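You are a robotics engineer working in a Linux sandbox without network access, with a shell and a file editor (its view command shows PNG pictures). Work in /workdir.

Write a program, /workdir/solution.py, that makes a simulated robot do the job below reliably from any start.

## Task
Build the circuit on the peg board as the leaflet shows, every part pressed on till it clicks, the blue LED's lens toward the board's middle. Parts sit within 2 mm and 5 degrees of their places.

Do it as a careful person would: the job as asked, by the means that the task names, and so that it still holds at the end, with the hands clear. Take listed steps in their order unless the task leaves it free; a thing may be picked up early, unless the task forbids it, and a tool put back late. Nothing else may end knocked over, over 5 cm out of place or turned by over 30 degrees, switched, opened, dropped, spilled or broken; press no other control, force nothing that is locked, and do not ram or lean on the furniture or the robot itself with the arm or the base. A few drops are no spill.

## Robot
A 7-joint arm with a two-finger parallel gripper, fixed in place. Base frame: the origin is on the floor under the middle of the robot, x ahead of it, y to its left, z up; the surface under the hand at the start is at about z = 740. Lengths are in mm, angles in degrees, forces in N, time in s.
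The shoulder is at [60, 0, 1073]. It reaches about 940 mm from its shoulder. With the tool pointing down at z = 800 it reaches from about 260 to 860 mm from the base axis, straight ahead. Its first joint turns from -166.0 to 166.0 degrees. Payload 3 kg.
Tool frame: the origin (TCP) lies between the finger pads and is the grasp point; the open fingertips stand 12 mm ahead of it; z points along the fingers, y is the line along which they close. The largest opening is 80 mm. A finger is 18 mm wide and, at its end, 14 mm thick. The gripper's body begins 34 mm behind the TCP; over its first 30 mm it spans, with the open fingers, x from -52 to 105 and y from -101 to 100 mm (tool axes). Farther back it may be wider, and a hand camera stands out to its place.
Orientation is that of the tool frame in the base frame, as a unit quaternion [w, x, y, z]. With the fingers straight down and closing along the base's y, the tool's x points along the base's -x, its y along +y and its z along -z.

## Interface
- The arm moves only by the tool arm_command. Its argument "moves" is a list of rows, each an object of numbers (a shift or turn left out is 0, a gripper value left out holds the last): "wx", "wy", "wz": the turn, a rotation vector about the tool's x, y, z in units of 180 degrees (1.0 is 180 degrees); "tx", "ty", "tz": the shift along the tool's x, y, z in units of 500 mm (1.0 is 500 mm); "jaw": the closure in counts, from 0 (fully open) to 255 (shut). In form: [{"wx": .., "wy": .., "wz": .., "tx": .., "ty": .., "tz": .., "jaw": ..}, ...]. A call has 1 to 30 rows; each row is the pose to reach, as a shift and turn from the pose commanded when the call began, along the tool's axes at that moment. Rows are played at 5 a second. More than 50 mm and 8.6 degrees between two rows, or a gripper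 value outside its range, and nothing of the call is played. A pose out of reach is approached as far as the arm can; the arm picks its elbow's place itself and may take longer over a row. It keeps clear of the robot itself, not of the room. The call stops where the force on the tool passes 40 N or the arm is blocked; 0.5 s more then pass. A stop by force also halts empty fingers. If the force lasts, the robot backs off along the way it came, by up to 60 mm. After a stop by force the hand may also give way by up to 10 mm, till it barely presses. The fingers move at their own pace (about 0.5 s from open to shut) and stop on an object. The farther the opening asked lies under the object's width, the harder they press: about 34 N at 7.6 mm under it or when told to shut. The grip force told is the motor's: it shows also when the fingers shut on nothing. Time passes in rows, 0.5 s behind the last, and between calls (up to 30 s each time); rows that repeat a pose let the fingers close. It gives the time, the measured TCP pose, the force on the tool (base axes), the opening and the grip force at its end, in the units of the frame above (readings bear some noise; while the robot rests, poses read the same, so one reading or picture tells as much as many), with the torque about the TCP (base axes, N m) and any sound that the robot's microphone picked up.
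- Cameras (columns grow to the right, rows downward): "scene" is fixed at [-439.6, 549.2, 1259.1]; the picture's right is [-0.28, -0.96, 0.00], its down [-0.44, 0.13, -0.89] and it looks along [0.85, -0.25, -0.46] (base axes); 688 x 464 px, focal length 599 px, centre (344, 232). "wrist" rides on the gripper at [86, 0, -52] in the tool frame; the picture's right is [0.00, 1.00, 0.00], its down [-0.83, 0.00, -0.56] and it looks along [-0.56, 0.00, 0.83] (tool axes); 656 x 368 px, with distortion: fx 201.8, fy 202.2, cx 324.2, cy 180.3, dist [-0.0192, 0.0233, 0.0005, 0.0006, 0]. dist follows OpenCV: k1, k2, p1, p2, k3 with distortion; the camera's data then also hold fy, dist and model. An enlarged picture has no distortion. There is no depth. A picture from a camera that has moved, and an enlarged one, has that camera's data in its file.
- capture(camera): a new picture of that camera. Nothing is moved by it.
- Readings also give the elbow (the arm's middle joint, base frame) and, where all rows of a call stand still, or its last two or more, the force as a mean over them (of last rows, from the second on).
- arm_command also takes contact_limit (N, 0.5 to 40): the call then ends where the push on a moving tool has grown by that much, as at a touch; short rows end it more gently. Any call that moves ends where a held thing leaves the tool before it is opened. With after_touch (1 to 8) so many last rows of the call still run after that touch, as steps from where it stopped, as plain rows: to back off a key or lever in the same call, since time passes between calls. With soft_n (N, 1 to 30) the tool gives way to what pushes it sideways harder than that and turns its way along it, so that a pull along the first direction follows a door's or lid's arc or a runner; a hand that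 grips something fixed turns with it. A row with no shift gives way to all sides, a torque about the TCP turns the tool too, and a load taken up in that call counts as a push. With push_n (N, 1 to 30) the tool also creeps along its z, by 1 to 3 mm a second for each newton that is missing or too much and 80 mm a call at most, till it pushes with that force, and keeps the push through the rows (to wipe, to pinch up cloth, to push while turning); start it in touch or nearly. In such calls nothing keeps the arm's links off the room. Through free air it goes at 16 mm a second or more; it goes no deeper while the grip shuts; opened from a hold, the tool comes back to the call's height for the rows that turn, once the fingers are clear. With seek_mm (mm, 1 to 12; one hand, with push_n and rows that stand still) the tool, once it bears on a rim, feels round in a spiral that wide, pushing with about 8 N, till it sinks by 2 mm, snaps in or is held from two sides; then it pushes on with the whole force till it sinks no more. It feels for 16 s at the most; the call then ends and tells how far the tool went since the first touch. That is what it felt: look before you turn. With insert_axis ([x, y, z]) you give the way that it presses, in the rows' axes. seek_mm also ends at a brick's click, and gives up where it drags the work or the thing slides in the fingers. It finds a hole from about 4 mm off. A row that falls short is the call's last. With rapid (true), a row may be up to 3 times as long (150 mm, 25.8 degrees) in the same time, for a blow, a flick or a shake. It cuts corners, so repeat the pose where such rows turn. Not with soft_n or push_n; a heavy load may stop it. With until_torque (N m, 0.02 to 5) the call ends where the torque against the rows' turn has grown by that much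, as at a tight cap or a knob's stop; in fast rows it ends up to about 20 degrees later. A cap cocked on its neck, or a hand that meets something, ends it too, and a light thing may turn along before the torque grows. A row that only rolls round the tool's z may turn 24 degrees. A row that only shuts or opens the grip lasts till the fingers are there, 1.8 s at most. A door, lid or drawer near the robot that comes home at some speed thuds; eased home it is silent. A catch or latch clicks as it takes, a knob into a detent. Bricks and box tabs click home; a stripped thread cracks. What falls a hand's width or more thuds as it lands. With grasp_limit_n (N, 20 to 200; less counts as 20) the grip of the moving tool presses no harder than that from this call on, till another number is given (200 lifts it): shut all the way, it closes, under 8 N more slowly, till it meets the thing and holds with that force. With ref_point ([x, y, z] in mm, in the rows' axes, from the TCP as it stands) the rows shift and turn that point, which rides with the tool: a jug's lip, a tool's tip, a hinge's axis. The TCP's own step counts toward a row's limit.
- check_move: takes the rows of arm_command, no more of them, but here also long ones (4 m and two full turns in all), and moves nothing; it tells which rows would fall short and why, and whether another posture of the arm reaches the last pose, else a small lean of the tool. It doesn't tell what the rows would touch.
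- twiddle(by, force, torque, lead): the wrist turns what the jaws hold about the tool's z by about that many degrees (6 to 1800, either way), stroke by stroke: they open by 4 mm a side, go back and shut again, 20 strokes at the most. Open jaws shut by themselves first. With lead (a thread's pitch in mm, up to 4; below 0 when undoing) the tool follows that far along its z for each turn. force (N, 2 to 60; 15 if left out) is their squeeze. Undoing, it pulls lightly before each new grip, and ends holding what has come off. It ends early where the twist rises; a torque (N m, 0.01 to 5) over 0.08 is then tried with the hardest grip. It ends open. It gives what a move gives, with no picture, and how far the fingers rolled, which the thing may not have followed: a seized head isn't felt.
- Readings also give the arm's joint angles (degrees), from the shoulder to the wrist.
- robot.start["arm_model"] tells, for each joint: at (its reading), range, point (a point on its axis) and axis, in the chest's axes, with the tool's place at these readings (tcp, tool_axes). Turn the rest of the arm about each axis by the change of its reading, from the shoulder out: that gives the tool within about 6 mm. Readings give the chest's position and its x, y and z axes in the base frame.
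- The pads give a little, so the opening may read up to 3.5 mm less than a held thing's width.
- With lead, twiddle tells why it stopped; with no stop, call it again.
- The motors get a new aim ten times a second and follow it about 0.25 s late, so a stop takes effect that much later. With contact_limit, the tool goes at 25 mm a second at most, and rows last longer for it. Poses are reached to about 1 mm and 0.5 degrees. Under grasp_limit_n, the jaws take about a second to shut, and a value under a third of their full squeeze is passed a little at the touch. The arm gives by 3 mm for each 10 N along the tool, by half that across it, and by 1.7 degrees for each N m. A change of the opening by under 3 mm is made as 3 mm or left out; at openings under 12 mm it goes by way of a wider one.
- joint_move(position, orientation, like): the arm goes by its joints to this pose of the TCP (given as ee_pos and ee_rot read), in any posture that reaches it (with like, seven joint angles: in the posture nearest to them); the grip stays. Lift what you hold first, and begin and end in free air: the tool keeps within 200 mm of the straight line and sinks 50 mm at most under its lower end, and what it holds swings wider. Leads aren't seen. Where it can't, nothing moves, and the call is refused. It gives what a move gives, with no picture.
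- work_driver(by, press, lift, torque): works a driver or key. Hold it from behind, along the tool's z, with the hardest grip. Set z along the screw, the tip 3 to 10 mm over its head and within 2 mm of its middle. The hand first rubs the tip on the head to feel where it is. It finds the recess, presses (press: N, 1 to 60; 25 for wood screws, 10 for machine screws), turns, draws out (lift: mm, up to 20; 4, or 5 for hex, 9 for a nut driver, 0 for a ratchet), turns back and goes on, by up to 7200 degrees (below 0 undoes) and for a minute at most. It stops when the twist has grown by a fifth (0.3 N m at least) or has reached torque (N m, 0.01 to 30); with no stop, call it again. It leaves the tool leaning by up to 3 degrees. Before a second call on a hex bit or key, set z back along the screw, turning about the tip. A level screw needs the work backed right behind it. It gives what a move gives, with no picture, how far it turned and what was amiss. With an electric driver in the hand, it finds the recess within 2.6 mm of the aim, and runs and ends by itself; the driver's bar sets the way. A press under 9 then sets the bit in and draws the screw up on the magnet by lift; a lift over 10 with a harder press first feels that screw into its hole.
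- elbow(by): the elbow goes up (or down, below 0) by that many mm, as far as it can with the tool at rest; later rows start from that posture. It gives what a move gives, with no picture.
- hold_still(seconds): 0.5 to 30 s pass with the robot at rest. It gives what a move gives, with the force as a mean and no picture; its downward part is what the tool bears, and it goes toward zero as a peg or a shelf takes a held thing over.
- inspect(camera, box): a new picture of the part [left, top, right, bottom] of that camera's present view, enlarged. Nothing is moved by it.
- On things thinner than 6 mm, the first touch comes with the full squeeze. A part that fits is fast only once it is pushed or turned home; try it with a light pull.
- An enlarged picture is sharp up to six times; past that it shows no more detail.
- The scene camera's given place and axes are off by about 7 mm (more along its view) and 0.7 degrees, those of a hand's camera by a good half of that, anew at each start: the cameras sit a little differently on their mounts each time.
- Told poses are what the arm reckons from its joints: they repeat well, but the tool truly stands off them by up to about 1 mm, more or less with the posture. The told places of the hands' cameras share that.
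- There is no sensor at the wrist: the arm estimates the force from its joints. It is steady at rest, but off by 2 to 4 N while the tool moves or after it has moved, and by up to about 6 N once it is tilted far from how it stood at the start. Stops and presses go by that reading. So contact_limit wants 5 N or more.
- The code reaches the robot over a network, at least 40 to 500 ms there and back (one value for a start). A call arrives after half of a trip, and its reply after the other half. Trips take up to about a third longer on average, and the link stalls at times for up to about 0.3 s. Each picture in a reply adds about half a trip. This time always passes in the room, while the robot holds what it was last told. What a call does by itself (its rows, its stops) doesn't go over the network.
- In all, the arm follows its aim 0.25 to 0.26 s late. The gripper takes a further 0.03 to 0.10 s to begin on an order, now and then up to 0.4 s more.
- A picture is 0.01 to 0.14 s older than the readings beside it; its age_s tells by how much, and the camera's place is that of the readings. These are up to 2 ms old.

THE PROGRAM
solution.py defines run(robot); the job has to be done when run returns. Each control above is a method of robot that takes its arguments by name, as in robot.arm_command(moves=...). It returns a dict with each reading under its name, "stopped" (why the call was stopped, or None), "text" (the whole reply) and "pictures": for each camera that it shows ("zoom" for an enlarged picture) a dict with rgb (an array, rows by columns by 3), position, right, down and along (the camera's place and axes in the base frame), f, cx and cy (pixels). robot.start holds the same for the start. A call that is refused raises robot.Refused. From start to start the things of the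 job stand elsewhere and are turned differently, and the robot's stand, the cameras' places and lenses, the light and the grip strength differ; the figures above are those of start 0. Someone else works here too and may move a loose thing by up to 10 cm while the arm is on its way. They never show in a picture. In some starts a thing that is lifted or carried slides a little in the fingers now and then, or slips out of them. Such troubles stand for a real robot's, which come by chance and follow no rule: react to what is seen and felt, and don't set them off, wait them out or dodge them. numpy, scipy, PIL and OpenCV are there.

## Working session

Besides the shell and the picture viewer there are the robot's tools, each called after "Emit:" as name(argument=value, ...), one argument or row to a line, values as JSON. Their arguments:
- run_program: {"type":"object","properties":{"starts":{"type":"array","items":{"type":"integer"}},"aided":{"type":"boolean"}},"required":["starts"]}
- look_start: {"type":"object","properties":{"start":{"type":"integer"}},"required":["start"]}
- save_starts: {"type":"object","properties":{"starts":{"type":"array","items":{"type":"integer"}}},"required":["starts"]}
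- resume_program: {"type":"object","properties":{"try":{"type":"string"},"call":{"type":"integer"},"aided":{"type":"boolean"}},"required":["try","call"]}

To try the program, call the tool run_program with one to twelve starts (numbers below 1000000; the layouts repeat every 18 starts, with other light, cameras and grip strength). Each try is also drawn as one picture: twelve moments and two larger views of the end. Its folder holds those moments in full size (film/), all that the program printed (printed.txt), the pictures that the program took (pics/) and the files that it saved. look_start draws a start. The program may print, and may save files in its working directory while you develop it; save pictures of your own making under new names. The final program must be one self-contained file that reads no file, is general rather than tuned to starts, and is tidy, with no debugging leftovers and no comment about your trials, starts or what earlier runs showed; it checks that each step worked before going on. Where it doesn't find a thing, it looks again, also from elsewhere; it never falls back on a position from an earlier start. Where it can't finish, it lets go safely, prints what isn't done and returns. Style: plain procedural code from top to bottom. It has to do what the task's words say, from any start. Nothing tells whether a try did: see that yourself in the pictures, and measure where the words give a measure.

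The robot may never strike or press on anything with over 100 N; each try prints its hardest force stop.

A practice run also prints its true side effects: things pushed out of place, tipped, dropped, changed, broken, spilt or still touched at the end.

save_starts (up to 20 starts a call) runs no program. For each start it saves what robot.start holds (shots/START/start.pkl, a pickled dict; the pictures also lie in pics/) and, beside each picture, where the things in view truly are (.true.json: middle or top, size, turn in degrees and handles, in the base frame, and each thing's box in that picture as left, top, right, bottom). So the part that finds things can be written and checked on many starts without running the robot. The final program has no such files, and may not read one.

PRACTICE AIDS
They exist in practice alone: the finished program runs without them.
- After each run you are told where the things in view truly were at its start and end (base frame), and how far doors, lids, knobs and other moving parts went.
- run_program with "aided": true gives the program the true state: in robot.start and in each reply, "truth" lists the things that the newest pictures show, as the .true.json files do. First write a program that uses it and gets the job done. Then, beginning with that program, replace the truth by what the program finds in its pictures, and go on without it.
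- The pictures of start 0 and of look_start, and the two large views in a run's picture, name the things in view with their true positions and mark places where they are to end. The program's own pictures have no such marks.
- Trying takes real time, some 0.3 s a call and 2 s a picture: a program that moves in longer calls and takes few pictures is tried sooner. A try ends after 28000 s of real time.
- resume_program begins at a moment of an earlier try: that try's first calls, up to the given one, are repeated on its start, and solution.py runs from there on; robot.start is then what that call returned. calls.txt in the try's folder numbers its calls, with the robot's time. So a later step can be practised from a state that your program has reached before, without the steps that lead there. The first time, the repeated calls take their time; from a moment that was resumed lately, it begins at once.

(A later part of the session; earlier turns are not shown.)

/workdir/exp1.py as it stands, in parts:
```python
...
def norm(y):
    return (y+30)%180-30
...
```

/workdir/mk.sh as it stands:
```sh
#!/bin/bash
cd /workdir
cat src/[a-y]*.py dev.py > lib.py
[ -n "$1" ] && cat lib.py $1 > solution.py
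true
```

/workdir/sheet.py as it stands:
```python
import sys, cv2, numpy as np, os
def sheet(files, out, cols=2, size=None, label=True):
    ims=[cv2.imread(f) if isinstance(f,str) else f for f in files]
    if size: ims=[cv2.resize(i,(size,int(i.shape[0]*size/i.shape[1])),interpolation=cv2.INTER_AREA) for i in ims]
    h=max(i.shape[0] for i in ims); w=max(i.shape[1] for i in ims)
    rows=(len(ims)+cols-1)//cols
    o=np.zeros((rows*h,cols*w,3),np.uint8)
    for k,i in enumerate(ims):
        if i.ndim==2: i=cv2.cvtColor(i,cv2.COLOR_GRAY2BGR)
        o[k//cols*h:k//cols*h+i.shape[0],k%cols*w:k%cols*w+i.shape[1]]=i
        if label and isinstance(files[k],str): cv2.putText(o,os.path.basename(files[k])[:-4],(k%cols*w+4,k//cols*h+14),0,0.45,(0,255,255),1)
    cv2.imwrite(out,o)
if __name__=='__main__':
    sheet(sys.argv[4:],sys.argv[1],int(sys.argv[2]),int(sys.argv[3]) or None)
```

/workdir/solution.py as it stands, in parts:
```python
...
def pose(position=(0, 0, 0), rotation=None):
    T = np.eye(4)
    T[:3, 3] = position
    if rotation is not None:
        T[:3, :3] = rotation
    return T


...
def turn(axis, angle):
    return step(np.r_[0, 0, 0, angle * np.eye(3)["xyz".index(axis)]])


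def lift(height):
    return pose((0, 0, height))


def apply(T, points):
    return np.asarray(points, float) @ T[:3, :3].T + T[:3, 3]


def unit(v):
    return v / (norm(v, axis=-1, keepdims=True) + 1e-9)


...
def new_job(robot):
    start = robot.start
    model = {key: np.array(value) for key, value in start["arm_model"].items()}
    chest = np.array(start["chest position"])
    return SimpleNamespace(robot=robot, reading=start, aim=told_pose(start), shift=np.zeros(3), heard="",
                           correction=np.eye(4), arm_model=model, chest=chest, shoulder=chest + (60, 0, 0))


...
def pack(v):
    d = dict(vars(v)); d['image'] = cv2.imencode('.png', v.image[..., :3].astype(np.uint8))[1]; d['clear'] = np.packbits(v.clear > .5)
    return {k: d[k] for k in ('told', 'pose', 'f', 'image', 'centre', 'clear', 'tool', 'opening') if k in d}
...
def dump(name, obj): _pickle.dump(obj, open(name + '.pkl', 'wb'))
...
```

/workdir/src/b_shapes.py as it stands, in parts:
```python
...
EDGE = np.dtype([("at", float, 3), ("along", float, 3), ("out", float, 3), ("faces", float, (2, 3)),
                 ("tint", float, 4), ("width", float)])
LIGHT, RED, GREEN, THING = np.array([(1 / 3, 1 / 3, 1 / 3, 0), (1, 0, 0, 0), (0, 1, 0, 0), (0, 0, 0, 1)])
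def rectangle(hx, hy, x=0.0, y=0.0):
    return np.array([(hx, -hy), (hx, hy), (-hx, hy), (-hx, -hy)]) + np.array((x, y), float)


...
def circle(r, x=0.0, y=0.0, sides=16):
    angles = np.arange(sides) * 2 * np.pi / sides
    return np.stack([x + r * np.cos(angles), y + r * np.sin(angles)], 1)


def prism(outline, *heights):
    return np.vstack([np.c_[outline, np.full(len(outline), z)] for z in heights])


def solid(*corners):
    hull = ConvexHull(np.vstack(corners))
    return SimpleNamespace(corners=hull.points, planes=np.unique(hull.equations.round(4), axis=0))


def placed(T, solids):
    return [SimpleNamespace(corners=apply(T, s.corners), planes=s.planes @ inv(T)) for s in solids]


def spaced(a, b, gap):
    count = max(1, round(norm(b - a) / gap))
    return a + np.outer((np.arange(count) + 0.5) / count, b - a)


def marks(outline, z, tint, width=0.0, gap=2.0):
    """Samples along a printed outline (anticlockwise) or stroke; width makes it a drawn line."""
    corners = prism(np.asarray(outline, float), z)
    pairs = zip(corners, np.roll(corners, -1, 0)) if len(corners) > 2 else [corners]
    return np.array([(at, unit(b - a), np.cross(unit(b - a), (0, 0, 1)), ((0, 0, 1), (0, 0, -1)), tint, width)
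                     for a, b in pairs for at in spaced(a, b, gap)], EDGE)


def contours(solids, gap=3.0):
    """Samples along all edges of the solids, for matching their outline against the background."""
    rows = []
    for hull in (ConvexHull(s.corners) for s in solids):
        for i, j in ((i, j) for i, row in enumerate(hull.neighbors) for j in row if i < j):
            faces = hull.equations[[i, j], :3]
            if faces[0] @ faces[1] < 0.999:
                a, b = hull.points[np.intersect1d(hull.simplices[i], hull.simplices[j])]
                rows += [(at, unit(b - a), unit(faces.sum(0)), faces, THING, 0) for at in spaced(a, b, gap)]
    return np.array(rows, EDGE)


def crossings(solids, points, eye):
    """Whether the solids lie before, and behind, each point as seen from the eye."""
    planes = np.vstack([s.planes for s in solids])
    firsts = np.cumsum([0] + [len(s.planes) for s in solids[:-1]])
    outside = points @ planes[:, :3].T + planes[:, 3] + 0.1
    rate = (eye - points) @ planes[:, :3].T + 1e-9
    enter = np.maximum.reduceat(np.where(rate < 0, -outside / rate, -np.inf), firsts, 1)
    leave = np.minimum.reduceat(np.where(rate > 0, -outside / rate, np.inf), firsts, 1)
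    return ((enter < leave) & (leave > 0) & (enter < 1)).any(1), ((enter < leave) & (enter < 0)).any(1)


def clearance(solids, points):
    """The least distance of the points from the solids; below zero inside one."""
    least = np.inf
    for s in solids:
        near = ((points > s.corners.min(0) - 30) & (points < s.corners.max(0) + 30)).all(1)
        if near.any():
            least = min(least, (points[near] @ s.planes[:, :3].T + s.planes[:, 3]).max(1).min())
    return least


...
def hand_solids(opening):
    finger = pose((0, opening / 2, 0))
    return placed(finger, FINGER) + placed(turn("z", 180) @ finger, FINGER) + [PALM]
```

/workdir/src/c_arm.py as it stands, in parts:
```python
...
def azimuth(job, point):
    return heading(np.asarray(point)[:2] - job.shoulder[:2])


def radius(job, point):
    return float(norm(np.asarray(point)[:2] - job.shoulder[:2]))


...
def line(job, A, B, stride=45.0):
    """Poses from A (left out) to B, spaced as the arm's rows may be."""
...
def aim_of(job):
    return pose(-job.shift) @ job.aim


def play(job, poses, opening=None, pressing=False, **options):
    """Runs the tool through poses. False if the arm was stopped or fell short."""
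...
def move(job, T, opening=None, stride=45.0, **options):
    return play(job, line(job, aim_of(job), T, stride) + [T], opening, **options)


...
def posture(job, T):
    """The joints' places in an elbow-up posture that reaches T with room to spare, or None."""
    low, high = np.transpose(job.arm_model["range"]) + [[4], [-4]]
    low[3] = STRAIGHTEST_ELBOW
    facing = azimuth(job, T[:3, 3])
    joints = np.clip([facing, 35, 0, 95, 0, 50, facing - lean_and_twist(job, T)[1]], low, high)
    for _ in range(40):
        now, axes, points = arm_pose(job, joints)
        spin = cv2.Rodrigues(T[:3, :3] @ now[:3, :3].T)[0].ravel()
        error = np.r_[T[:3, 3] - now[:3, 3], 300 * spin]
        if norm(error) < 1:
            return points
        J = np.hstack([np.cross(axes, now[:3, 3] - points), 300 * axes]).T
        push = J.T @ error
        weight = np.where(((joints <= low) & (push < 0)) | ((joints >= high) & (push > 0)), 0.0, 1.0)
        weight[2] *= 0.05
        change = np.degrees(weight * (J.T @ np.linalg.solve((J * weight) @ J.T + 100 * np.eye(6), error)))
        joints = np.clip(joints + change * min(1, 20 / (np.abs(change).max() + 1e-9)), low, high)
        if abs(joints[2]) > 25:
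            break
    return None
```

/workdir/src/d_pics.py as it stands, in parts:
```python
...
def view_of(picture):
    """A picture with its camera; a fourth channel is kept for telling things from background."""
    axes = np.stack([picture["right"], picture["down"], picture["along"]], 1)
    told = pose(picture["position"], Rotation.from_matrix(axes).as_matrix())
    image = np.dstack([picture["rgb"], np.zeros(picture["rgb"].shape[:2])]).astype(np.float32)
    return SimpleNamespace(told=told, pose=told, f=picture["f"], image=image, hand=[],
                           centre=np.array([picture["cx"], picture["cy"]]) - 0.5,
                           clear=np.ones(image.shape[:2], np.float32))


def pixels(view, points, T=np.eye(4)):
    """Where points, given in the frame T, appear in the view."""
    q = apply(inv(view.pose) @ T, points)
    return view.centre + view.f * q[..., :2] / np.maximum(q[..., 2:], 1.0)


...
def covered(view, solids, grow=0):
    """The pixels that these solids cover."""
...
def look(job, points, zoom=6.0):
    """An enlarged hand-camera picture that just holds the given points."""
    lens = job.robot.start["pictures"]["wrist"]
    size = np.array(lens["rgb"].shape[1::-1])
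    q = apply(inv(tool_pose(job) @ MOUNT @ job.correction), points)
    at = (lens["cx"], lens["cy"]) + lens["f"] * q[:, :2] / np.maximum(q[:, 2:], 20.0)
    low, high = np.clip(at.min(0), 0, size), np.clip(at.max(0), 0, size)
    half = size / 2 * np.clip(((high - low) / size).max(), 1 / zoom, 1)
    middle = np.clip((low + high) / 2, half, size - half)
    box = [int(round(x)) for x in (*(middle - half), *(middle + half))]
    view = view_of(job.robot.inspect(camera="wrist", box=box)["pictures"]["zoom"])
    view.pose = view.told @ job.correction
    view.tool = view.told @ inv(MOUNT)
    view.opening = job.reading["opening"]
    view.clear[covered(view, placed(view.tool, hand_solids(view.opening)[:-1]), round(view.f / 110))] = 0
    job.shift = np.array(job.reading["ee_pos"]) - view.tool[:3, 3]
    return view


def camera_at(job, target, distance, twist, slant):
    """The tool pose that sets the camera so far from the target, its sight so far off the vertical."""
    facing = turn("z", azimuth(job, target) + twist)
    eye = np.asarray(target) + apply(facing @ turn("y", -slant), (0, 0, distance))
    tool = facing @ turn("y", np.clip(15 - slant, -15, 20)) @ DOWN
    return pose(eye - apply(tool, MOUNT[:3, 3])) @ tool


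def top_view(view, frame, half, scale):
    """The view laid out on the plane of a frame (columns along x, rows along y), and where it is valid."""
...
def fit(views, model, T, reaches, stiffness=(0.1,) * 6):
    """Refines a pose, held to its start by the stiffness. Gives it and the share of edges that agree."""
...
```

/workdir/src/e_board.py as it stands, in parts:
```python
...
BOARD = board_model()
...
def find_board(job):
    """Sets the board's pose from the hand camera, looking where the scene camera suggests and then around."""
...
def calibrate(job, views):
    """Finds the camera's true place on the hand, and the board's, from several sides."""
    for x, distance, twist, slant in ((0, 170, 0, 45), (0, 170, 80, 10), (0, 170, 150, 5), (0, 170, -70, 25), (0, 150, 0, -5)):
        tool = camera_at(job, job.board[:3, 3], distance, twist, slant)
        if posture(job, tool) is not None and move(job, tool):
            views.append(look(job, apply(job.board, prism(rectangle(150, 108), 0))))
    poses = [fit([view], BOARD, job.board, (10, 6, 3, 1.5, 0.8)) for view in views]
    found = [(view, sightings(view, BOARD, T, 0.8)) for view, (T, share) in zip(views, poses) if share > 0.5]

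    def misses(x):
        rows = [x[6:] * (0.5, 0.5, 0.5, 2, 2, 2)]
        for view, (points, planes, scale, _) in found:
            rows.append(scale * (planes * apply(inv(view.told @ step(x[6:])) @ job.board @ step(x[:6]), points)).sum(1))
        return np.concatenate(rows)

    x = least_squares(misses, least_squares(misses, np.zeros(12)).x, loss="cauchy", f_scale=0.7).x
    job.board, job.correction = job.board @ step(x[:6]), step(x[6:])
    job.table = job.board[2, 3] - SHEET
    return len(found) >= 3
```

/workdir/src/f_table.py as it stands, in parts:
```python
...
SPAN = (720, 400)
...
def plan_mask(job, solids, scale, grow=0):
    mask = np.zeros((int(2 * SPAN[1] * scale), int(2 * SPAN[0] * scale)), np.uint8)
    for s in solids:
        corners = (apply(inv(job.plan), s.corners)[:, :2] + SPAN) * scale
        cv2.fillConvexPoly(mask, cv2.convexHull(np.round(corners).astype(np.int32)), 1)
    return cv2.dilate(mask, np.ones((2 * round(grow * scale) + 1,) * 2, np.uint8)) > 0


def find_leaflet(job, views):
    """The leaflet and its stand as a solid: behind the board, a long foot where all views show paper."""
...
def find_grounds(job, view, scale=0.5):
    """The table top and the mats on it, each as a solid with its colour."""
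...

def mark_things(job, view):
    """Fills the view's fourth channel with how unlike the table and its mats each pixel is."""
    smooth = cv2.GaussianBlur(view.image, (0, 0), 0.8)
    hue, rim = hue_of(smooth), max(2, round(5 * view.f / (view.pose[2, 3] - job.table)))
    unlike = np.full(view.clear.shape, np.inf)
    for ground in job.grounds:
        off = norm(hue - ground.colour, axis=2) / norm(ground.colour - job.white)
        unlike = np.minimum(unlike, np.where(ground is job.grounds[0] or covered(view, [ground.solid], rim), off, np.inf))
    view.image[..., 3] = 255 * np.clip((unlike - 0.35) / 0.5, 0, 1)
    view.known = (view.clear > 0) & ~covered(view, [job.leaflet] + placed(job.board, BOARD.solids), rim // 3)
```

View /workdir/view/a.png

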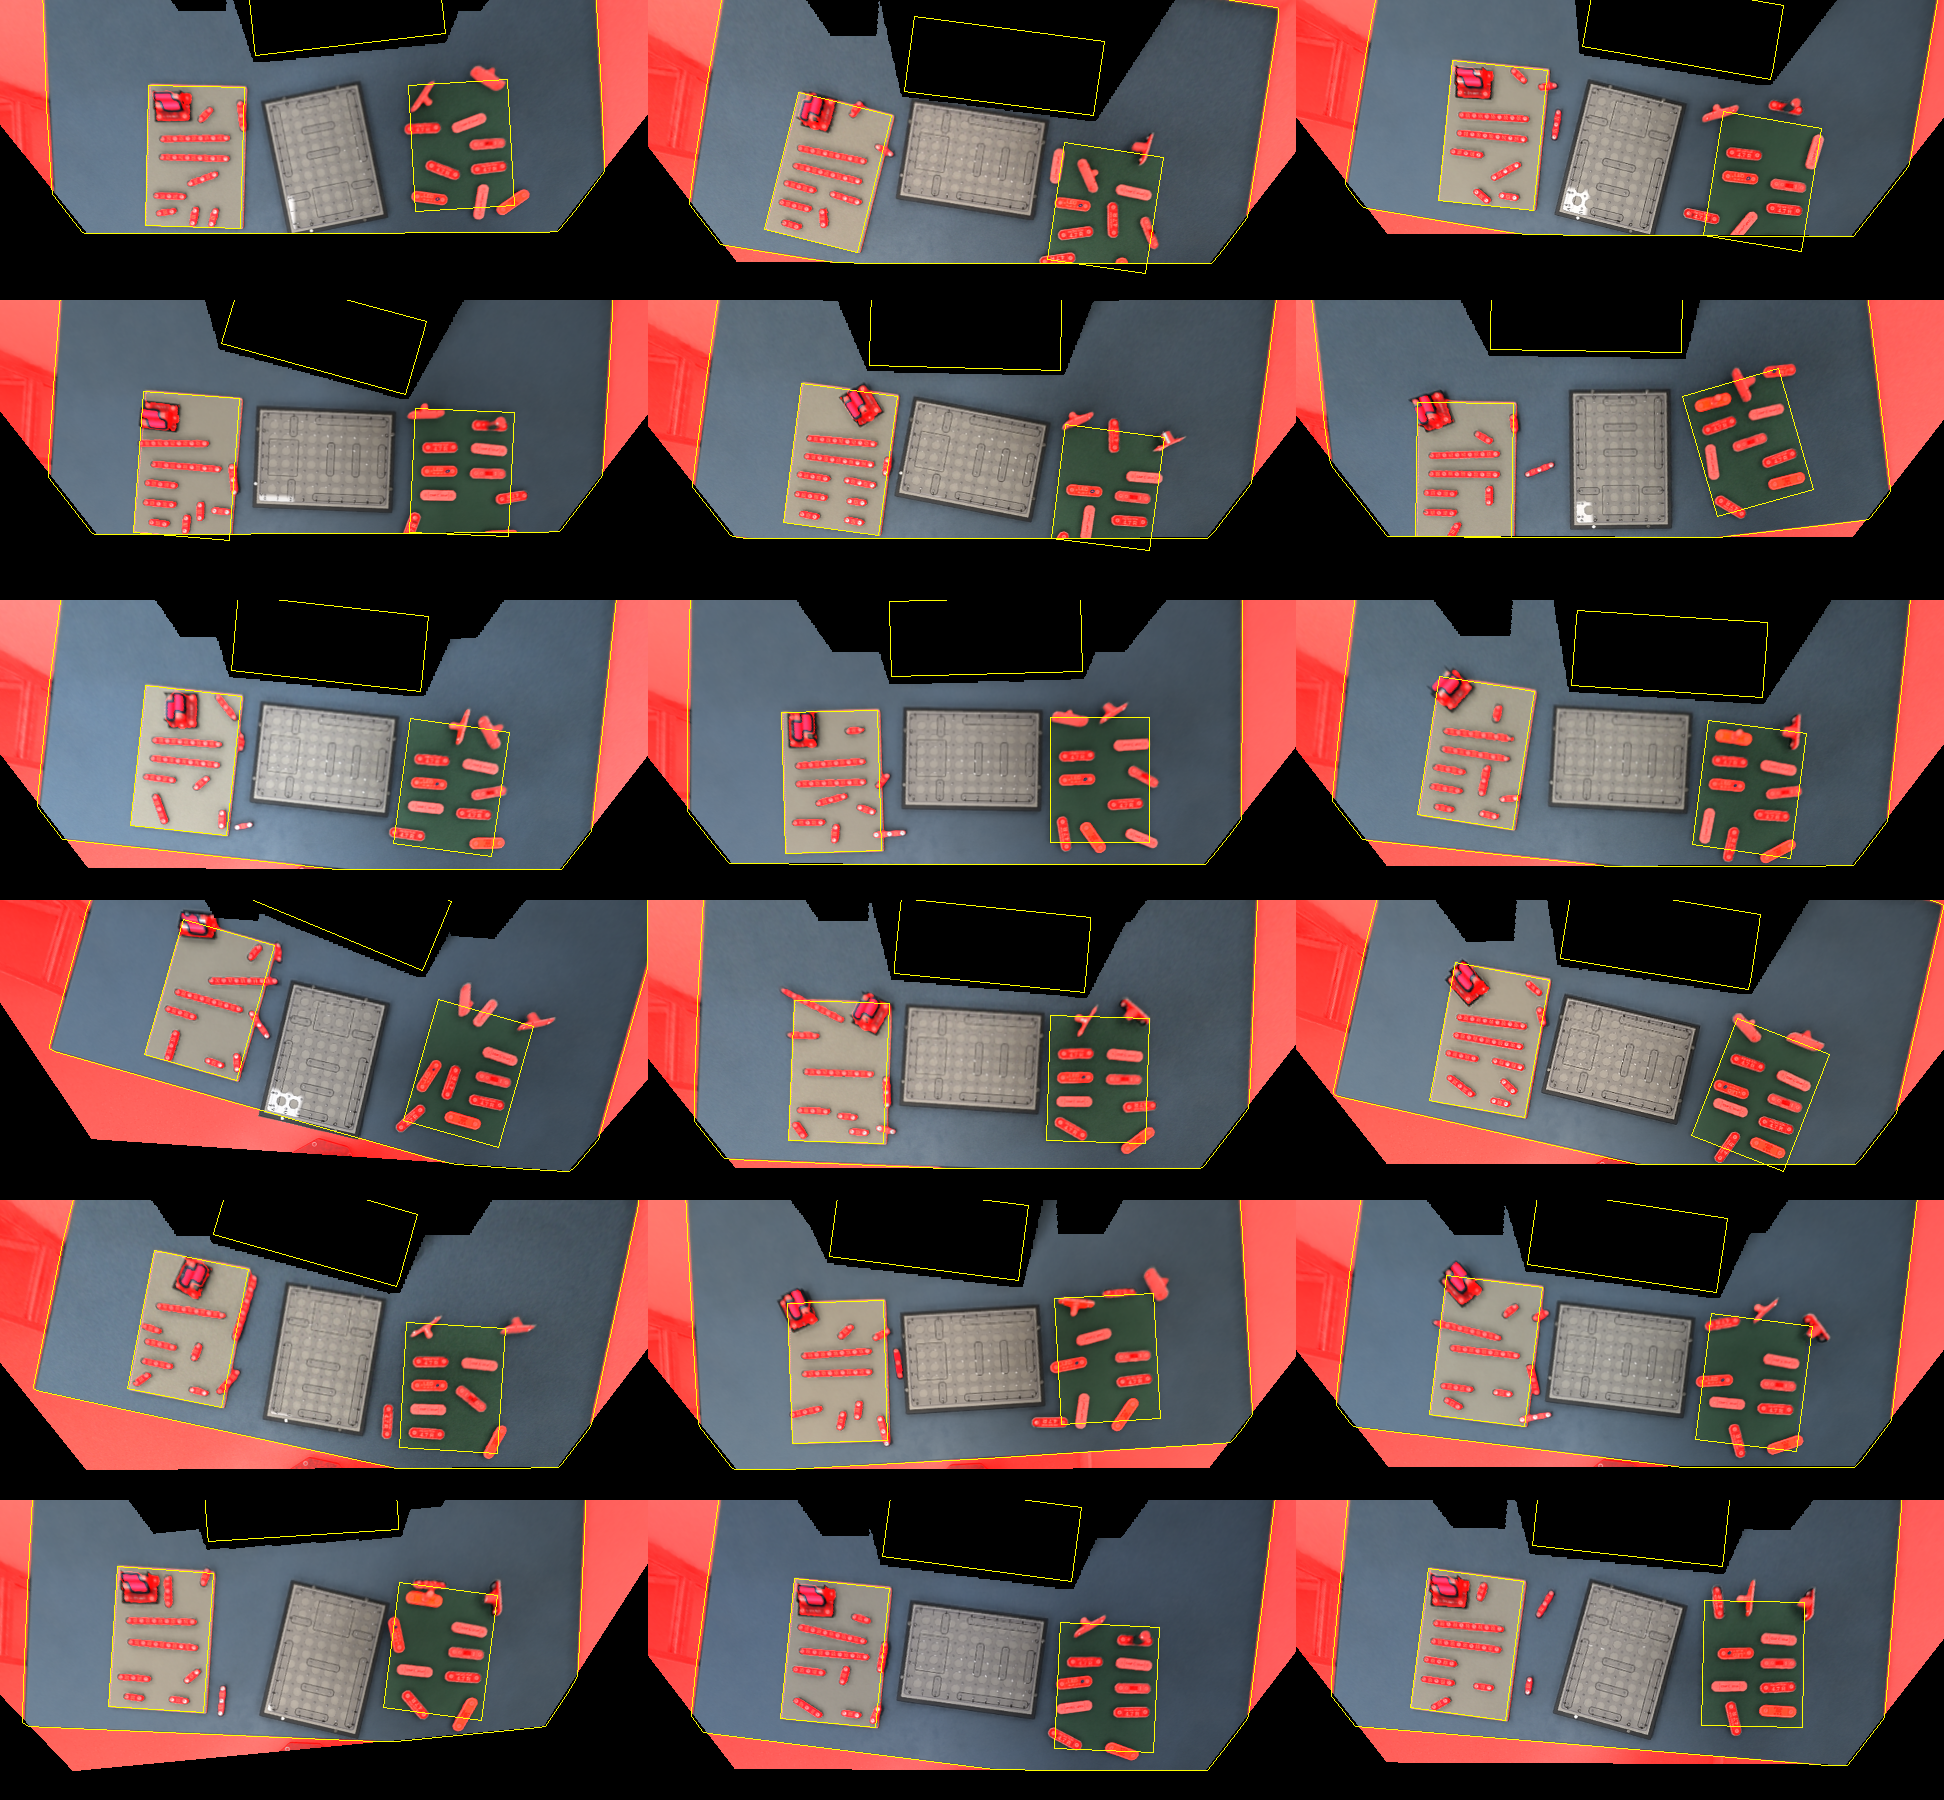

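```bash
cd /workdir && python3 -c "
import pickle,cv2
from sheet import sheet
L=pickle.load(open('runs/005_start0/log.pkl','rb'))
sheet([l['pic']['rgb'][...,::-1] for l in L if l['tag'] in ('switch','fuse')],'view/a.png',3)
d=pickle.load(open('shots/0/start.pkl','rb')); print(d['arm_model'])
"
```

```text
{'at': [28.72, -16.11, 0.46, 139.07, 0.12, 57.06, 29.08], 'range': [[-164.0, 164.0], [-99.0, 99.0], [-164.0, 164.0], [6.0, 174.0], [-164.0, 164.0], [-33.0, 179.0], [-209.0, 119.0]], 'point': [[60.0, 0.0, 0.0], [60.0, 0.0, 0.0], [-16.9, -42.1, 303.6], [52.3, -3.5, 326.5], [373.0, 175.1, 186.8], [373.0, 175.1, 186.8], [449.9, 217.9, 79.7]], 'axis': [[0.0, 0.0, 1.0], [-0.4806, 0.877, 0.0], [-0.2433, -0.1333, 0.9607], [-0.4873, 0.8732, -0.0022], [0.7332, 0.4078, -0.5441], [-0.4863, 0.8738, -0.0004], [-0.0002, -0.0006, -1.0]], 'slides': [False, False, False, False, False, False, False], 'tcp': [449.8, 217.8, -20.3], 'tool_axes': [[-1.0, -0.0002, 0.0002], [-0.0002, 1.0, -0.0006], [-0.0002, -0.0006, -1.0]]}
```

View /workdir/view/a.png

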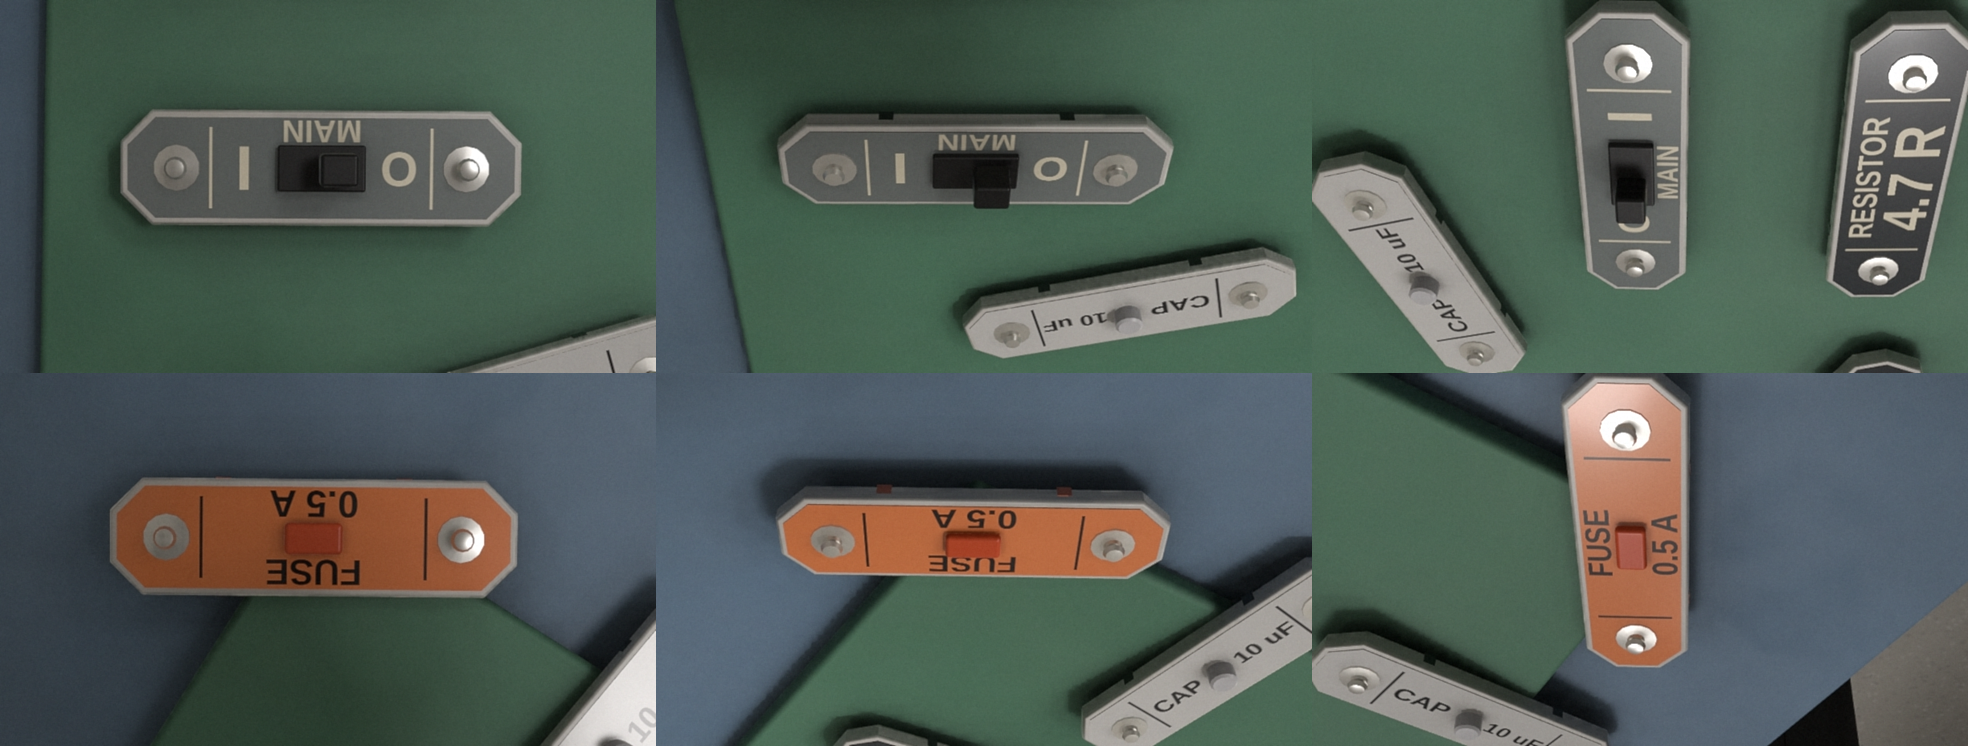

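```bash
cd /workdir && python3 - <<'E'
s=open('src/b_shapes.py').read()
a=s.index('def solid(*corners):'); b=s.index('def spaced(')
s=s[:a]+s[b:]
a=s.index('def contours('); b=s.index('def crossings(')
s=s[:a]+'''def solid(*corners):
    """The convex hull of the corners, with samples along its edges."""
    hull = ConvexHull(np.vstack(corners))
    gap, rows = max(3.0, np.ptp(hull.points, axis=0).max() / 50), []
    for i, j in ((i, j) for i, row in enumerate(hull.neighbors) for j in row if i < j):
        faces = hull.equations[[i, j], :3]
        if faces[0] @ faces[1] < 0.999:
            a, b = hull.points[np.intersect1d(hull.simplices[i], hull.simplices[j])]
            rows += [(at, unit(b - a), unit(faces.sum(0)), faces, THING, 0) for at in spaced(a, b, gap)]
    edges, corners = np.array(rows, EDGE), hull.points[hull.vertices]
    return SimpleNamespace(corners=corners, points=np.vstack([corners, edges["at"]]), edges=edges,
                           planes=np.unique(hull.equations.round(4), axis=0))


def placed(T, solids):
    back = inv(T)
    return [SimpleNamespace(corners=apply(T, s.corners), points=apply(T, s.points), planes=s.planes @ back)
            for s in solids]


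'''+s[b:]
a=s.index('def clearance(')
s=s[:a]+'''def outside(s, points):
    """How far the points lie outside a solid; below zero inside it."""
    return (np.atleast_2d(points) @ s.planes[:, :3].T + s.planes[:, 3]).max(1)


def clearance(these, those, enough=10.0):
    """The least distance between two sets of solids, as far as it is under enough."""
    low, high = np.array([s.corners.min(0) for s in those]), np.array([s.corners.max(0) for s in those])
    for s in these:
        for k in np.flatnonzero(((low < s.corners.max(0) + enough) & (high > s.corners.min(0) - enough)).all(1)):
            enough = min(enough, outside(those[k], s.points).min(), outside(s, those[k].points).min())
            if enough < 0:
                return enough
    return enough


# ---------------------------------------------------------------- the hand

MOUNT = pose((86.2, 0, -52.4)) @ turn("y", -34.2) @ turn("z", 90)
FINGER = [solid(prism(rectangle(8.2, 7, 0, 7), 12), prism(rectangle(9, 7.5, 0, 7.5), -7)),
          solid(prism(rectangle(9, 3.8, 0, 11.2), -6), prism(rectangle(10.5, 6.3, 0, 20.3), -23)),
          solid(prism(rectangle(10.5, 7.8, 0, 18.8), -22, -35))]
BODY = [solid(prism(rectangle(22, 101), -34, -107)),
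        solid(prism(rectangle(53, 45), -45, -107)),
        solid(prism(rectangle(33, 32, 63), -48), prism(rectangle(39, 32, 69), -67, -107)),
        solid(prism(circle(46), -107), prism(circle(62), -170, -270))]
STRAIGHTEST_ELBOW = 33.0


def fingers(T, opening):
    finger = pose((0, opening / 2, 0))
    return placed(T @ finger, FINGER) + placed(T @ turn("z", 180) @ finger, FINGER)
'''
s=s.replace("    outside = points @ planes[:, :3].T + planes[:, 3] + 0.1","    height = points @ planes[:, :3].T + planes[:, 3] + 0.1").replace("-outside / rate","-height / rate")
open('src/b_shapes.py','w').write(s)
s=open('src/d_pics.py').read()
s=s.replace("    view.clear[covered(view, placed(view.tool, hand_solids(view.opening)[:-1]), round(view.f / 110))] = 0\n",
"""    view.clear[covered(view, fingers(view.tool, view.opening), round(view.f / 130))] = 0
    view.clear[max(0, int(pixels(view, (24, 0, -32), view.tool)[1])):] = 0
""")
s=s.replace("image=image, hand=[],","image=image,")
s=s.replace('''def camera_at(job, target, distance, twist, slant):''','''def camera_at(job, target, distance, twist, slant, aside=0.0):''')
s=s.replace("(0, 0, distance))","(0, aside, distance))").replace("np.clip(15 - slant, -15, 20)","np.clip(18 - slant, -20, 20)")
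open('src/d_pics.py','w').write(s)
s=open('src/c_arm.py').read()
s=s.replace('''    """The joints' places in an elbow-up posture that reaches T with room to spare, or None."""''','''    """The wrist's place in an elbow-up posture that reaches T with room to spare, or None."""''').replace("            return points\n","            return points[5]\n")
open('src/c_arm.py','w').write(s)
E
cat > src/g_travel.py <<'E'


# ---------------------------------------------------------------- getting about


def reachable(job, T):
    wrist = posture(job, T)
    return wrist is not None and wrist[2] > job.table + 95


def scenery(job):
    return [ground.solid for ground in job.grounds] + placed(job.board, BOARD.solids) + [job.leaflet]


def travel(job, T, opening=None, over=70.0):
    """Goes up, across at a height over the table, and down to T, keeping off the leaflet."""
    start = aim_of(job)
    ends = [lift(max(0, job.table + over - P[2, 3])) @ P for P in (start, T)]
    for back in (0, 40, 80, 120, 180):
        inward = [pose(-back * np.append(unit((P[:3, 3] - job.shoulder)[:2]), 0)) @ P for P in ends]
        stops = [start, ends[0], *inward, ends[1], T]
        path = [P for A, B in zip(stops, stops[1:]) if not np.allclose(A, B) for P in line(job, A, B)]
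        room = min(8, *(clearance(placed(P, BODY), [job.leaflet]) - 0.1 for P in ends))
        if all(clearance(placed(P, BODY), [job.leaflet]) > room and reachable(job, P) for P in path[:-1]):
            break
    return play(job, path + [T, T], opening)


def look_from_two_sides(job, target, half):
    """Two close views of a patch of the table, from left and right as far as the arm can get there."""
    patch = apply(pose(target) @ turn("z", azimuth(job, target)), prism(rectangle(*half), 0))
    distance, views = 110 + 0.6 * max(half), []
    sides = (1, -1) if azimuth(job, aim_of(job)[:3, 3]) > azimuth(job, target) else (-1, 1)
    for side in sides:
        for aside, slant in product((0.4, 0.2, 0, -0.2), (12, 25, 38, 50)):
            tool = camera_at(job, target, distance / np.cos(np.radians(slant)) ** 0.7, 0, slant, side * aside * distance)
            if clearance(placed(tool, BODY), [job.leaflet], 16) > 15 and reachable(job, tool):
                travel(job, tool, 80)
                views.append(look(job, patch))
                mark_things(job, views[-1])
                break
    return views
E
python3 - <<'E'
s=open('/workdir/src/f_table.py').read()
s=s.replace("/ norm(ground.colour - job.white)\n","/ max(0.14, norm(ground.colour - job.white))\n")
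s=s.replace("def mark_things(job, view):",'''def look_over_table(job):
    """Wide views from over the board and from either side of it."""
    views = []
    for aside, distance in ((0, 470), (-250, 400), (250, 400)):
        target = apply(job.plan, (aside, -90, 0))
        target[:2] += max(0, 430 - radius(job, target)) * job.plan[:2, 1]
        move(job, camera_at(job, target, distance, 0, 8), 80)
        views.append(look(job, [target], 1))
    return views


def mark_things(job, view):''')
open('/workdir/src/f_table.py','w').write(s)
s=open('/workdir/src/e_board.py').read()
s=s.replace("for x, distance, twist, slant in ((0, 170, 0, 45), (0, 170, 80, 10), (0, 170, 150, 5), (0, 170, -70, 25), (0, 150, 0, -5)):","for distance, twist, slant in ((190, -70, 25), (190, 0, 45), (190, 80, 10), (190, 150, 5), (180, 0, -5)):")
open('/workdir/src/e_board.py','w').write(s)
E
cat > exp3.py <<'E'


def run(robot):
    t0 = _time.time()
    job = new_job(robot)
    views = find_board(job)
    ok = calibrate(job, views)
    job.plan = pose((*job.board[:2, 3], job.table)) @ turn('z', azimuth(job, job.board[:3, 3]) - 90)
    W = look_over_table(job)
    T, share = fit(W, BOARD, job.board, (3, 2))
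    if share < .5:
        print('moved'); find_board(job)
    job.leaflet = find_leaflet(job, W); job.grounds = find_grounds(job, W[0])
    mark_things(job, W[0])
    sc = .5
    W[0].clear = W[0].known.astype(np.float32)
    im, valid = top_view(W[0], job.plan @ lift(10), SPAN, sc)
    todo = (im[..., 3] > 128) & valid & ~plan_mask(job, [job.leaflet], sc, 6) & (cv2.erode(plan_mask(job, [job.grounds[0].solid], sc).astype(np.uint8), np.ones((9, 9))) > 0)
    todo = cv2.morphologyEx(todo.astype(np.uint8), cv2.MORPH_OPEN, np.ones((4, 4)))
    n, lab, st, cen = cv2.connectedComponentsWithStats(todo)
    P = [apply(job.plan, (*(c / sc - SPAN), 10)) for c, a in zip(cen[1:], st[1:, 4]) if a > 40]
    P.sort(key=lambda p: -azimuth(job, p))
    scans = []
    while P:
        F = inv(pose(P[0]) @ turn('z', azimuth(job, P[0])))
        q = apply(F, P)
        best = max(product((-45, -20, 0, 20, 45), (0, -35, -70)), key=lambda o: (np.abs(q[:, :2] - o) < (50, 75)).all(1).sum())
        got = (np.abs(q[:, :2] - best) < (50, 75)).all(1)
        tg = apply(inv(F), (q[got].min(0) + q[got].max(0)) / 2)
        half = np.ptp(q[got, :2], axis=0) / 2 + 55
        vs = look_from_two_sides(job, tg, half)
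        scans.append((tg, half, [pack(v) for v in vs]))
        P = [p for p, g in zip(P, got) if not g]
    st = {k: getattr(job, k) for k in ('board', 'correction', 'table', 'plan', 'leaflet', 'grounds', 'white')}
    dump('scan', dict(state=st, wide=[pack(v) for v in W], scans=scans))
    print(len(scans), [len(s[2]) for s in scans], 'wall', round(_time.time() - t0))
E
./mk.sh exp3.py; python3 -c "
import time; t=time.time()
import solution; print(time.time()-t)"
```

```text
0.3254694938659668
```

Emit:
run_program(
  starts=[6,9,12,13,15,17],
)

```text
start 6: the program ran to its end; ended at 99 s after 57 calls; force stops 0; side effects: none; picture: runs/011_start6/film.png
truly, at the start (base frame, mm): peg board middle [417.0, 444.0, 750.0], turned -45.0 degrees; battery block middle [241.0, 724.0, 757.0], turned 51.0 degrees; six-stud link middle [204.0, 663.0, 751.0], turned -43.0 degrees; six-stud link middle [173.0, 633.0, 751.0], turned -45.0 degrees; three-stud link middle [106.0, 639.0, 751.0], turned -47.0 degrees; three-stud link middle [64.0, 586.0, 751.0], turned 71.0 degrees; three-stud link middle [319.0, 669.0, 751.0], turned -90.0 degrees; two-stud link middle [157.0, 482.0, 751.0], turned -131.0 degrees; two-stud link middle [183.0, 442.0, 745.0], turned -27.0 degrees; two-stud link middle [172.0, 573.0, 751.0], turned -179.0 degrees; two-stud link middle [297.0, 591.0, 746.0], turned 49.0 degrees; slide switch module middle [654.0, 157.0, 751.0], turned -29.0 degrees; fuse module middle [582.0, 72.0, 749.0], turned -38.0 degrees; resistor module middle [456.0, 200.0, 749.0], turned -47.0 degrees; resistor module middle [599.0, 141.0, 751.0], turned -43.0 degrees; resistor module middle [602.0, 293.0, 751.0], turned -43.0 degrees
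truly, at the end (base frame, mm): peg board middle [417.0, 444.0, 750.0], turned -45.0 degrees; battery block middle [241.0, 724.0, 757.0], turned 51.0 degrees; six-stud link middle [204.0, 663.0, 751.0], turned -43.0 degrees; six-stud link middle [173.0, 633.0, 751.0], turned -45.0 degrees; three-stud link middle [106.0, 639.0, 751.0], turned -47.0 degrees; three-stud link middle [64.0, 586.0, 751.0], turned 71.0 degrees; three-stud link middle [319.0, 669.0, 751.0], turned -90.0 degrees; two-stud link middle [157.0, 482.0, 751.0], turned -131.0 degrees; two-stud link middle [183.0, 442.0, 745.0], turned -27.0 degrees; two-stud link middle [172.0, 573.0, 751.0], turned -179.0 degrees; two-stud link middle [297.0, 591.0, 746.0], turned 49.0 degrees; slide switch module middle [654.0, 157.0, 751.0], turned -29.0 degrees; fuse module middle [582.0, 72.0, 749.0], turned -38.0 degrees; resistor module middle [456.0, 200.0, 749.0], turned -47.0 degrees; resistor module middle [599.0, 141.0, 751.0], turned -43.0 degrees; resistor module middle [602.0, 293.0, 751.0], turned -43.0 degrees
9 [2, 2, 2, 2, 2, 2, 2, 2, 2] wall 109

start 9: the program ran to its end; ended at 97 s after 53 calls; force stops 0; side effects: none; picture: runs/011_start9/film.png
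truly, at the start (base frame, mm): peg board middle [350.0, 442.0, 750.0], turned -132.0 degrees; battery block middle [201.0, 830.0, 755.0], turned 146.0 degrees; six-stud link middle [226.0, 669.0, 751.0], turned 150.0 degrees; six-stud link middle [138.0, 668.0, 751.0], turned -45.0 degrees; three-stud link middle [71.0, 675.0, 751.0], turned -47.0 degrees; three-stud link middle [210.0, 568.0, 748.0], turned -86.0 degrees; three-stud link middle [18.0, 621.0, 751.0], turned -136.0 degrees; two-stud link middle [126.0, 518.0, 751.0], turned 64.0 degrees; two-stud link middle [325.0, 689.0, 748.0], turned -116.0 degrees; two-stud link middle [82.0, 542.0, 751.0], turned -49.0 degrees; two-stud link middle [279.0, 712.0, 751.0], turned -160.0 degrees; slide switch module middle [604.0, 209.0, 751.0], turned -44.0 degrees; fuse module middle [500.0, 163.0, 751.0], turned -45.0 degrees; resistor module middle [402.0, 223.0, 749.0], turned 15.0 degrees; resistor module middle [566.0, 172.0, 751.0], turned -41.0 degrees; resistor module middle [519.0, 249.0, 751.0], turned 42.0 degrees
truly, at the end (base frame, mm): peg board middle [350.0, 442.0, 750.0], turned -132.0 degrees; battery block middle [201.0, 830.0, 755.0], turned 146.0 degrees; six-stud link middle [226.0, 669.0, 751.0], turned 150.0 degrees; six-stud link middle [138.0, 668.0, 751.0], turned -45.0 degrees; three-stud link middle [71.0, 675.0, 751.0], turned -47.0 degrees; three-stud link middle [210.0, 568.0, 748.0], turned -86.0 degrees; three-stud link middle [18.0, 621.0, 751.0], turned -136.0 degrees; two-stud link middle [126.0, 518.0, 751.0], turned 64.0 degrees; two-stud link middle [325.0, 689.0, 748.0], turned -116.0 degrees; two-stud link middle [82.0, 542.0, 751.0], turned -49.0 degrees; two-stud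 link middle [279.0, 712.0, 751.0], turned -160.0 degrees; slide switch module middle [604.0, 209.0, 751.0], turned -44.0 degrees; fuse module middle [500.0, 163.0, 751.0], turned -45.0 degrees; resistor module middle [402.0, 223.0, 749.0], turned 15.0 degrees; resistor module middle [566.0, 172.0, 751.0], turned -41.0 degrees; resistor module middle [519.0, 249.0, 751.0], turned 42.0 degrees
8 [2, 2, 2, 2, 2, 2, 2, 2] wall 109

start 12: the program ran to its end; ended at 87 s after 49 calls; force stops 0; side effects: none; picture: runs/011_start12/film.png
truly, at the start (base frame, mm): peg board middle [355.0, 455.0, 750.0], turned -133.0 degrees; battery block middle [207.0, 764.0, 757.0], turned -147.0 degrees; six-stud link middle [164.0, 705.0, 751.0], turned -41.0 degrees; six-stud link middle [268.0, 648.0, 749.0], turned 40.0 degrees; three-stud link middle [67.0, 679.0, 751.0], turned -45.0 degrees; three-stud link middle [149.0, 528.0, 750.0], turned -161.0 degrees; three-stud link middle [37.0, 647.0, 751.0], turned -45.0 degrees; two-stud link middle [70.0, 719.0, 751.0], turned 129.0 degrees; two-stud link middle [-9.0, 636.0, 751.0], turned -177.0 degrees; two-stud link middle [81.0, 546.0, 751.0], turned -47.0 degrees; two-stud link middle [125.0, 622.0, 751.0], turned 36.0 degrees; slide switch module middle [580.0, 204.0, 751.0], turned 108.0 degrees; fuse module middle [572.0, 95.0, 751.0], turned 30.0 degrees; resistor module middle [455.0, 194.0, 751.0], turned -37.0 degrees; resistor module middle [399.0, 262.0, 745.0], turned -126.0 degrees; resistor module middle [549.0, 322.0, 751.0], turned -33.0 degrees
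truly, at the end (base frame, mm): peg board middle [355.0, 455.0, 750.0], turned -133.0 degrees; battery block middle [207.0, 764.0, 757.0], turned -147.0 degrees; six-stud link middle [164.0, 705.0, 751.0], turned -41.0 degrees; six-stud link middle [268.0, 648.0, 749.0], turned 40.0 degrees; three-stud link middle [67.0, 679.0, 751.0], turned -45.0 degrees; three-stud link middle [149.0, 528.0, 750.0], turned -161.0 degrees; three-stud link middle [37.0, 647.0, 751.0], turned -45.0 degrees; two-stud link middle [70.0, 719.0, 751.0], turned 129.0 degrees; two-stud link middle [-9.0, 636.0, 751.0], turned -177.0 degrees; two-stud link middle [81.0, 546.0, 751.0], turned -47.0 degrees; two-stud link middle [125.0, 622.0, 751.0], turned 36.0 degrees; slide switch module middle [580.0, 204.0, 751.0], turned 108.0 degrees; fuse module middle [572.0, 95.0, 751.0], turned 30.0 degrees; resistor module middle [455.0, 194.0, 751.0], turned -37.0 degrees; resistor module middle [399.0, 262.0, 745.0], turned -126.0 degrees; resistor module middle [549.0, 322.0, 751.0], turned -33.0 degrees
7 [2, 2, 2, 2, 2, 2, 2] wall 102

start 13: the program ran to its end; ended at 113 s after 65 calls; force stops 0; side effects: none; picture: runs/011_start13/film.png
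truly, at the start (base frame, mm): peg board middle [470.0, 364.0, 750.0], turned -45.0 degrees; battery block middle [293.0, 725.0, 757.0], turned -112.0 degrees; six-stud link middle [279.0, 598.0, 751.0], turned -44.0 degrees; six-stud link middle [248.0, 568.0, 751.0], turned -46.0 degrees; three-stud link middle [220.0, 406.0, 751.0], turned 57.0 degrees; three-stud link middle [353.0, 485.0, 745.0], turned 50.0 degrees; three-stud link middle [137.0, 563.0, 751.0], turned 144.0 degrees; two-stud link middle [377.0, 551.0, 751.0], turned -20.0 degrees; two-stud link middle [217.0, 479.0, 751.0], turned 35.0 degrees; two-stud link middle [175.0, 491.0, 751.0], turned 29.0 degrees; two-stud link middle [329.0, 615.0, 751.0], turned -4.0 degrees; slide switch module middle [710.0, 103.0, 751.0], turned -44.0 degrees; fuse module middle [602.0, 31.0, 749.0], turned -170.0 degrees; resistor module middle [479.0, 143.0, 748.0], turned 131.0 degrees; resistor module middle [672.0, 66.0, 751.0], turned -41.0 degrees; blue led module middle [602.0, 197.0, 751.0], turned -38.0 degrees
truly, at the end (base frame, mm): peg board middle [470.0, 364.0, 750.0], turned -45.0 degrees; battery block middle [293.0, 725.0, 757.0], turned -112.0 degrees; six-stud link middle [279.0, 598.0, 751.0], turned -44.0 degrees; six-stud link middle [248.0, 568.0, 751.0], turned -46.0 degrees; three-stud link middle [220.0, 406.0, 751.0], turned 57.0 degrees; three-stud link middle [353.0, 485.0, 745.0], turned 50.0 degrees; three-stud link middle [137.0, 563.0, 751.0], turned 144.0 degrees; two-stud link middle [377.0, 551.0, 751.0], turned -20.0 degrees; two-stud link middle [217.0, 479.0, 751.0], turned 35.0 degrees; two-stud link middle [175.0, 491.0, 751.0], turned 29.0 degrees; two-stud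 link middle [329.0, 615.0, 751.0], turned -4.0 degrees; slide switch module middle [710.0, 103.0, 751.0], turned -44.0 degrees; fuse module middle [602.0, 31.0, 749.0], turned -170.0 degrees; resistor module middle [479.0, 143.0, 748.0], turned 131.0 degrees; resistor module middle [672.0, 66.0, 751.0], turned -41.0 degrees; resistor module middle [799.0, 219.0, 748.0], turned -42.0 degrees
11 [2, 2, 2, 2, 2, 2, 2, 2, 2, 2, 2] wall 131

start 15: the program ran to its end; ended at 71 s after 53 calls; force stops 0; side effects: none; picture: runs/011_start15/film.png
truly, at the start (base frame, mm): peg board middle [391.0, 438.0, 750.0], turned -144.0 degrees; battery block middle [208.0, 760.0, 757.0], turned -44.0 degrees; six-stud link middle [194.0, 676.0, 751.0], turned -44.0 degrees; six-stud link middle [161.0, 635.0, 751.0], turned 132.0 degrees; three-stud link middle [250.0, 714.0, 751.0], turned 48.0 degrees; three-stud link middle [172.0, 457.0, 745.0], turned 42.0 degrees; three-stud link middle [65.0, 625.0, 751.0], turned -47.0 degrees; two-stud link middle [162.0, 540.0, 751.0], turned 178.0 degrees; two-stud link middle [35.0, 593.0, 751.0], turned -50.0 degrees; two-stud link middle [104.0, 521.0, 751.0], turned -50.0 degrees; two-stud link middle [332.0, 682.0, 751.0], turned 29.0 degrees; slide switch module middle [642.0, 167.0, 751.0], turned -49.0 degrees; fuse module middle [550.0, 68.0, 749.0], turned 22.0 degrees; resistor module middle [483.0, 159.0, 749.0], turned 90.0 degrees; resistor module middle [602.0, 133.0, 751.0], turned -46.0 degrees; resistor module middle [690.0, 334.0, 748.0], turned 138.0 degrees
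truly, at the end (base frame, mm): peg board middle [391.0, 438.0, 750.0], turned -144.0 degrees; battery block middle [208.0, 760.0, 757.0], turned -44.0 degrees; six-stud link middle [194.0, 676.0, 751.0], turned -44.0 degrees; six-stud link middle [161.0, 635.0, 751.0], turned 132.0 degrees; three-stud link middle [250.0, 714.0, 751.0], turned 48.0 degrees; three-stud link middle [172.0, 457.0, 745.0], turned 42.0 degrees; three-stud link middle [65.0, 625.0, 751.0], turned -47.0 degrees; two-stud link middle [162.0, 540.0, 751.0], turned 178.0 degrees; two-stud link middle [35.0, 593.0, 751.0], turned -50.0 degrees; two-stud link middle [104.0, 521.0, 751.0], turned -50.0 degrees; two-stud link middle [332.0, 682.0, 751.0], turned 29.0 degrees; slide switch module middle [642.0, 167.0, 751.0], turned -49.0 degrees; fuse module middle [550.0, 68.0, 749.0], turned 22.0 degrees; resistor module middle [483.0, 159.0, 749.0], turned 90.0 degrees; resistor module middle [602.0, 133.0, 751.0], turned -46.0 degrees; resistor module middle [690.0, 334.0, 748.0], turned 138.0 degrees
8 [2, 2, 2, 2, 2, 2, 2, 2] wall 95

start 17: the program ran to its end; ended at 88 s after 65 calls; force stops 0; side effects: none; picture: runs/011_start17/film.png
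truly, at the start (base frame, mm): peg board middle [465.0, 477.0, 750.0], turned -146.0 degrees; battery block middle [272.0, 833.0, 757.0], turned -45.0 degrees; six-stud link middle [256.0, 750.0, 751.0], turned -45.0 degrees; six-stud link middle [224.0, 721.0, 751.0], turned -48.0 degrees; three-stud link middle [157.0, 730.0, 751.0], turned -49.0 degrees; three-stud link middle [417.0, 682.0, 745.0], turned -161.0 degrees; three-stud link middle [126.0, 701.0, 751.0], turned -49.0 degrees; two-stud link middle [194.0, 626.0, 751.0], turned -49.0 degrees; two-stud link middle [98.0, 659.0, 751.0], turned -11.0 degrees; two-stud link middle [271.0, 566.0, 745.0], turned -139.0 degrees; two-stud link middle [328.0, 789.0, 751.0], turned -148.0 degrees; slide switch module middle [726.0, 244.0, 751.0], turned -40.0 degrees; fuse module middle [656.0, 164.0, 751.0], turned -44.0 degrees; resistor module middle [572.0, 214.0, 749.0], turned 65.0 degrees; resistor module middle [691.0, 204.0, 751.0], turned -38.0 degrees; resistor module middle [714.0, 434.0, 749.0], turned 53.0 degrees
truly, at the end (base frame, mm): peg board middle [465.0, 477.0, 750.0], turned -146.0 degrees; battery block middle [272.0, 833.0, 757.0], turned -45.0 degrees; six-stud link middle [256.0, 750.0, 751.0], turned -45.0 degrees; six-stud link middle [224.0, 721.0, 751.0], turned -48.0 degrees; three-stud link middle [157.0, 730.0, 751.0], turned -49.0 degrees; three-stud link middle [417.0, 682.0, 745.0], turned -161.0 degrees; three-stud link middle [126.0, 701.0, 751.0], turned -49.0 degrees; two-stud link middle [194.0, 626.0, 751.0], turned -49.0 degrees; two-stud link middle [98.0, 659.0, 751.0], turned -11.0 degrees; two-stud link middle [271.0, 566.0, 745.0], turned -139.0 degrees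; two-stud link middle [328.0, 789.0, 751.0], turned -148.0 degrees; slide switch module middle [726.0, 244.0, 751.0], turned -40.0 degrees; fuse module middle [656.0, 164.0, 751.0], turned -44.0 degrees; resistor module middle [572.0, 214.0, 749.0], turned 65.0 degrees; resistor module middle [691.0, 204.0, 751.0], turned -38.0 degrees; resistor module middle [714.0, 434.0, 749.0], turned 53.0 degrees
11 [2, 2, 2, 2, 2, 2, 2, 2, 2, 2, 2] wall 112
```

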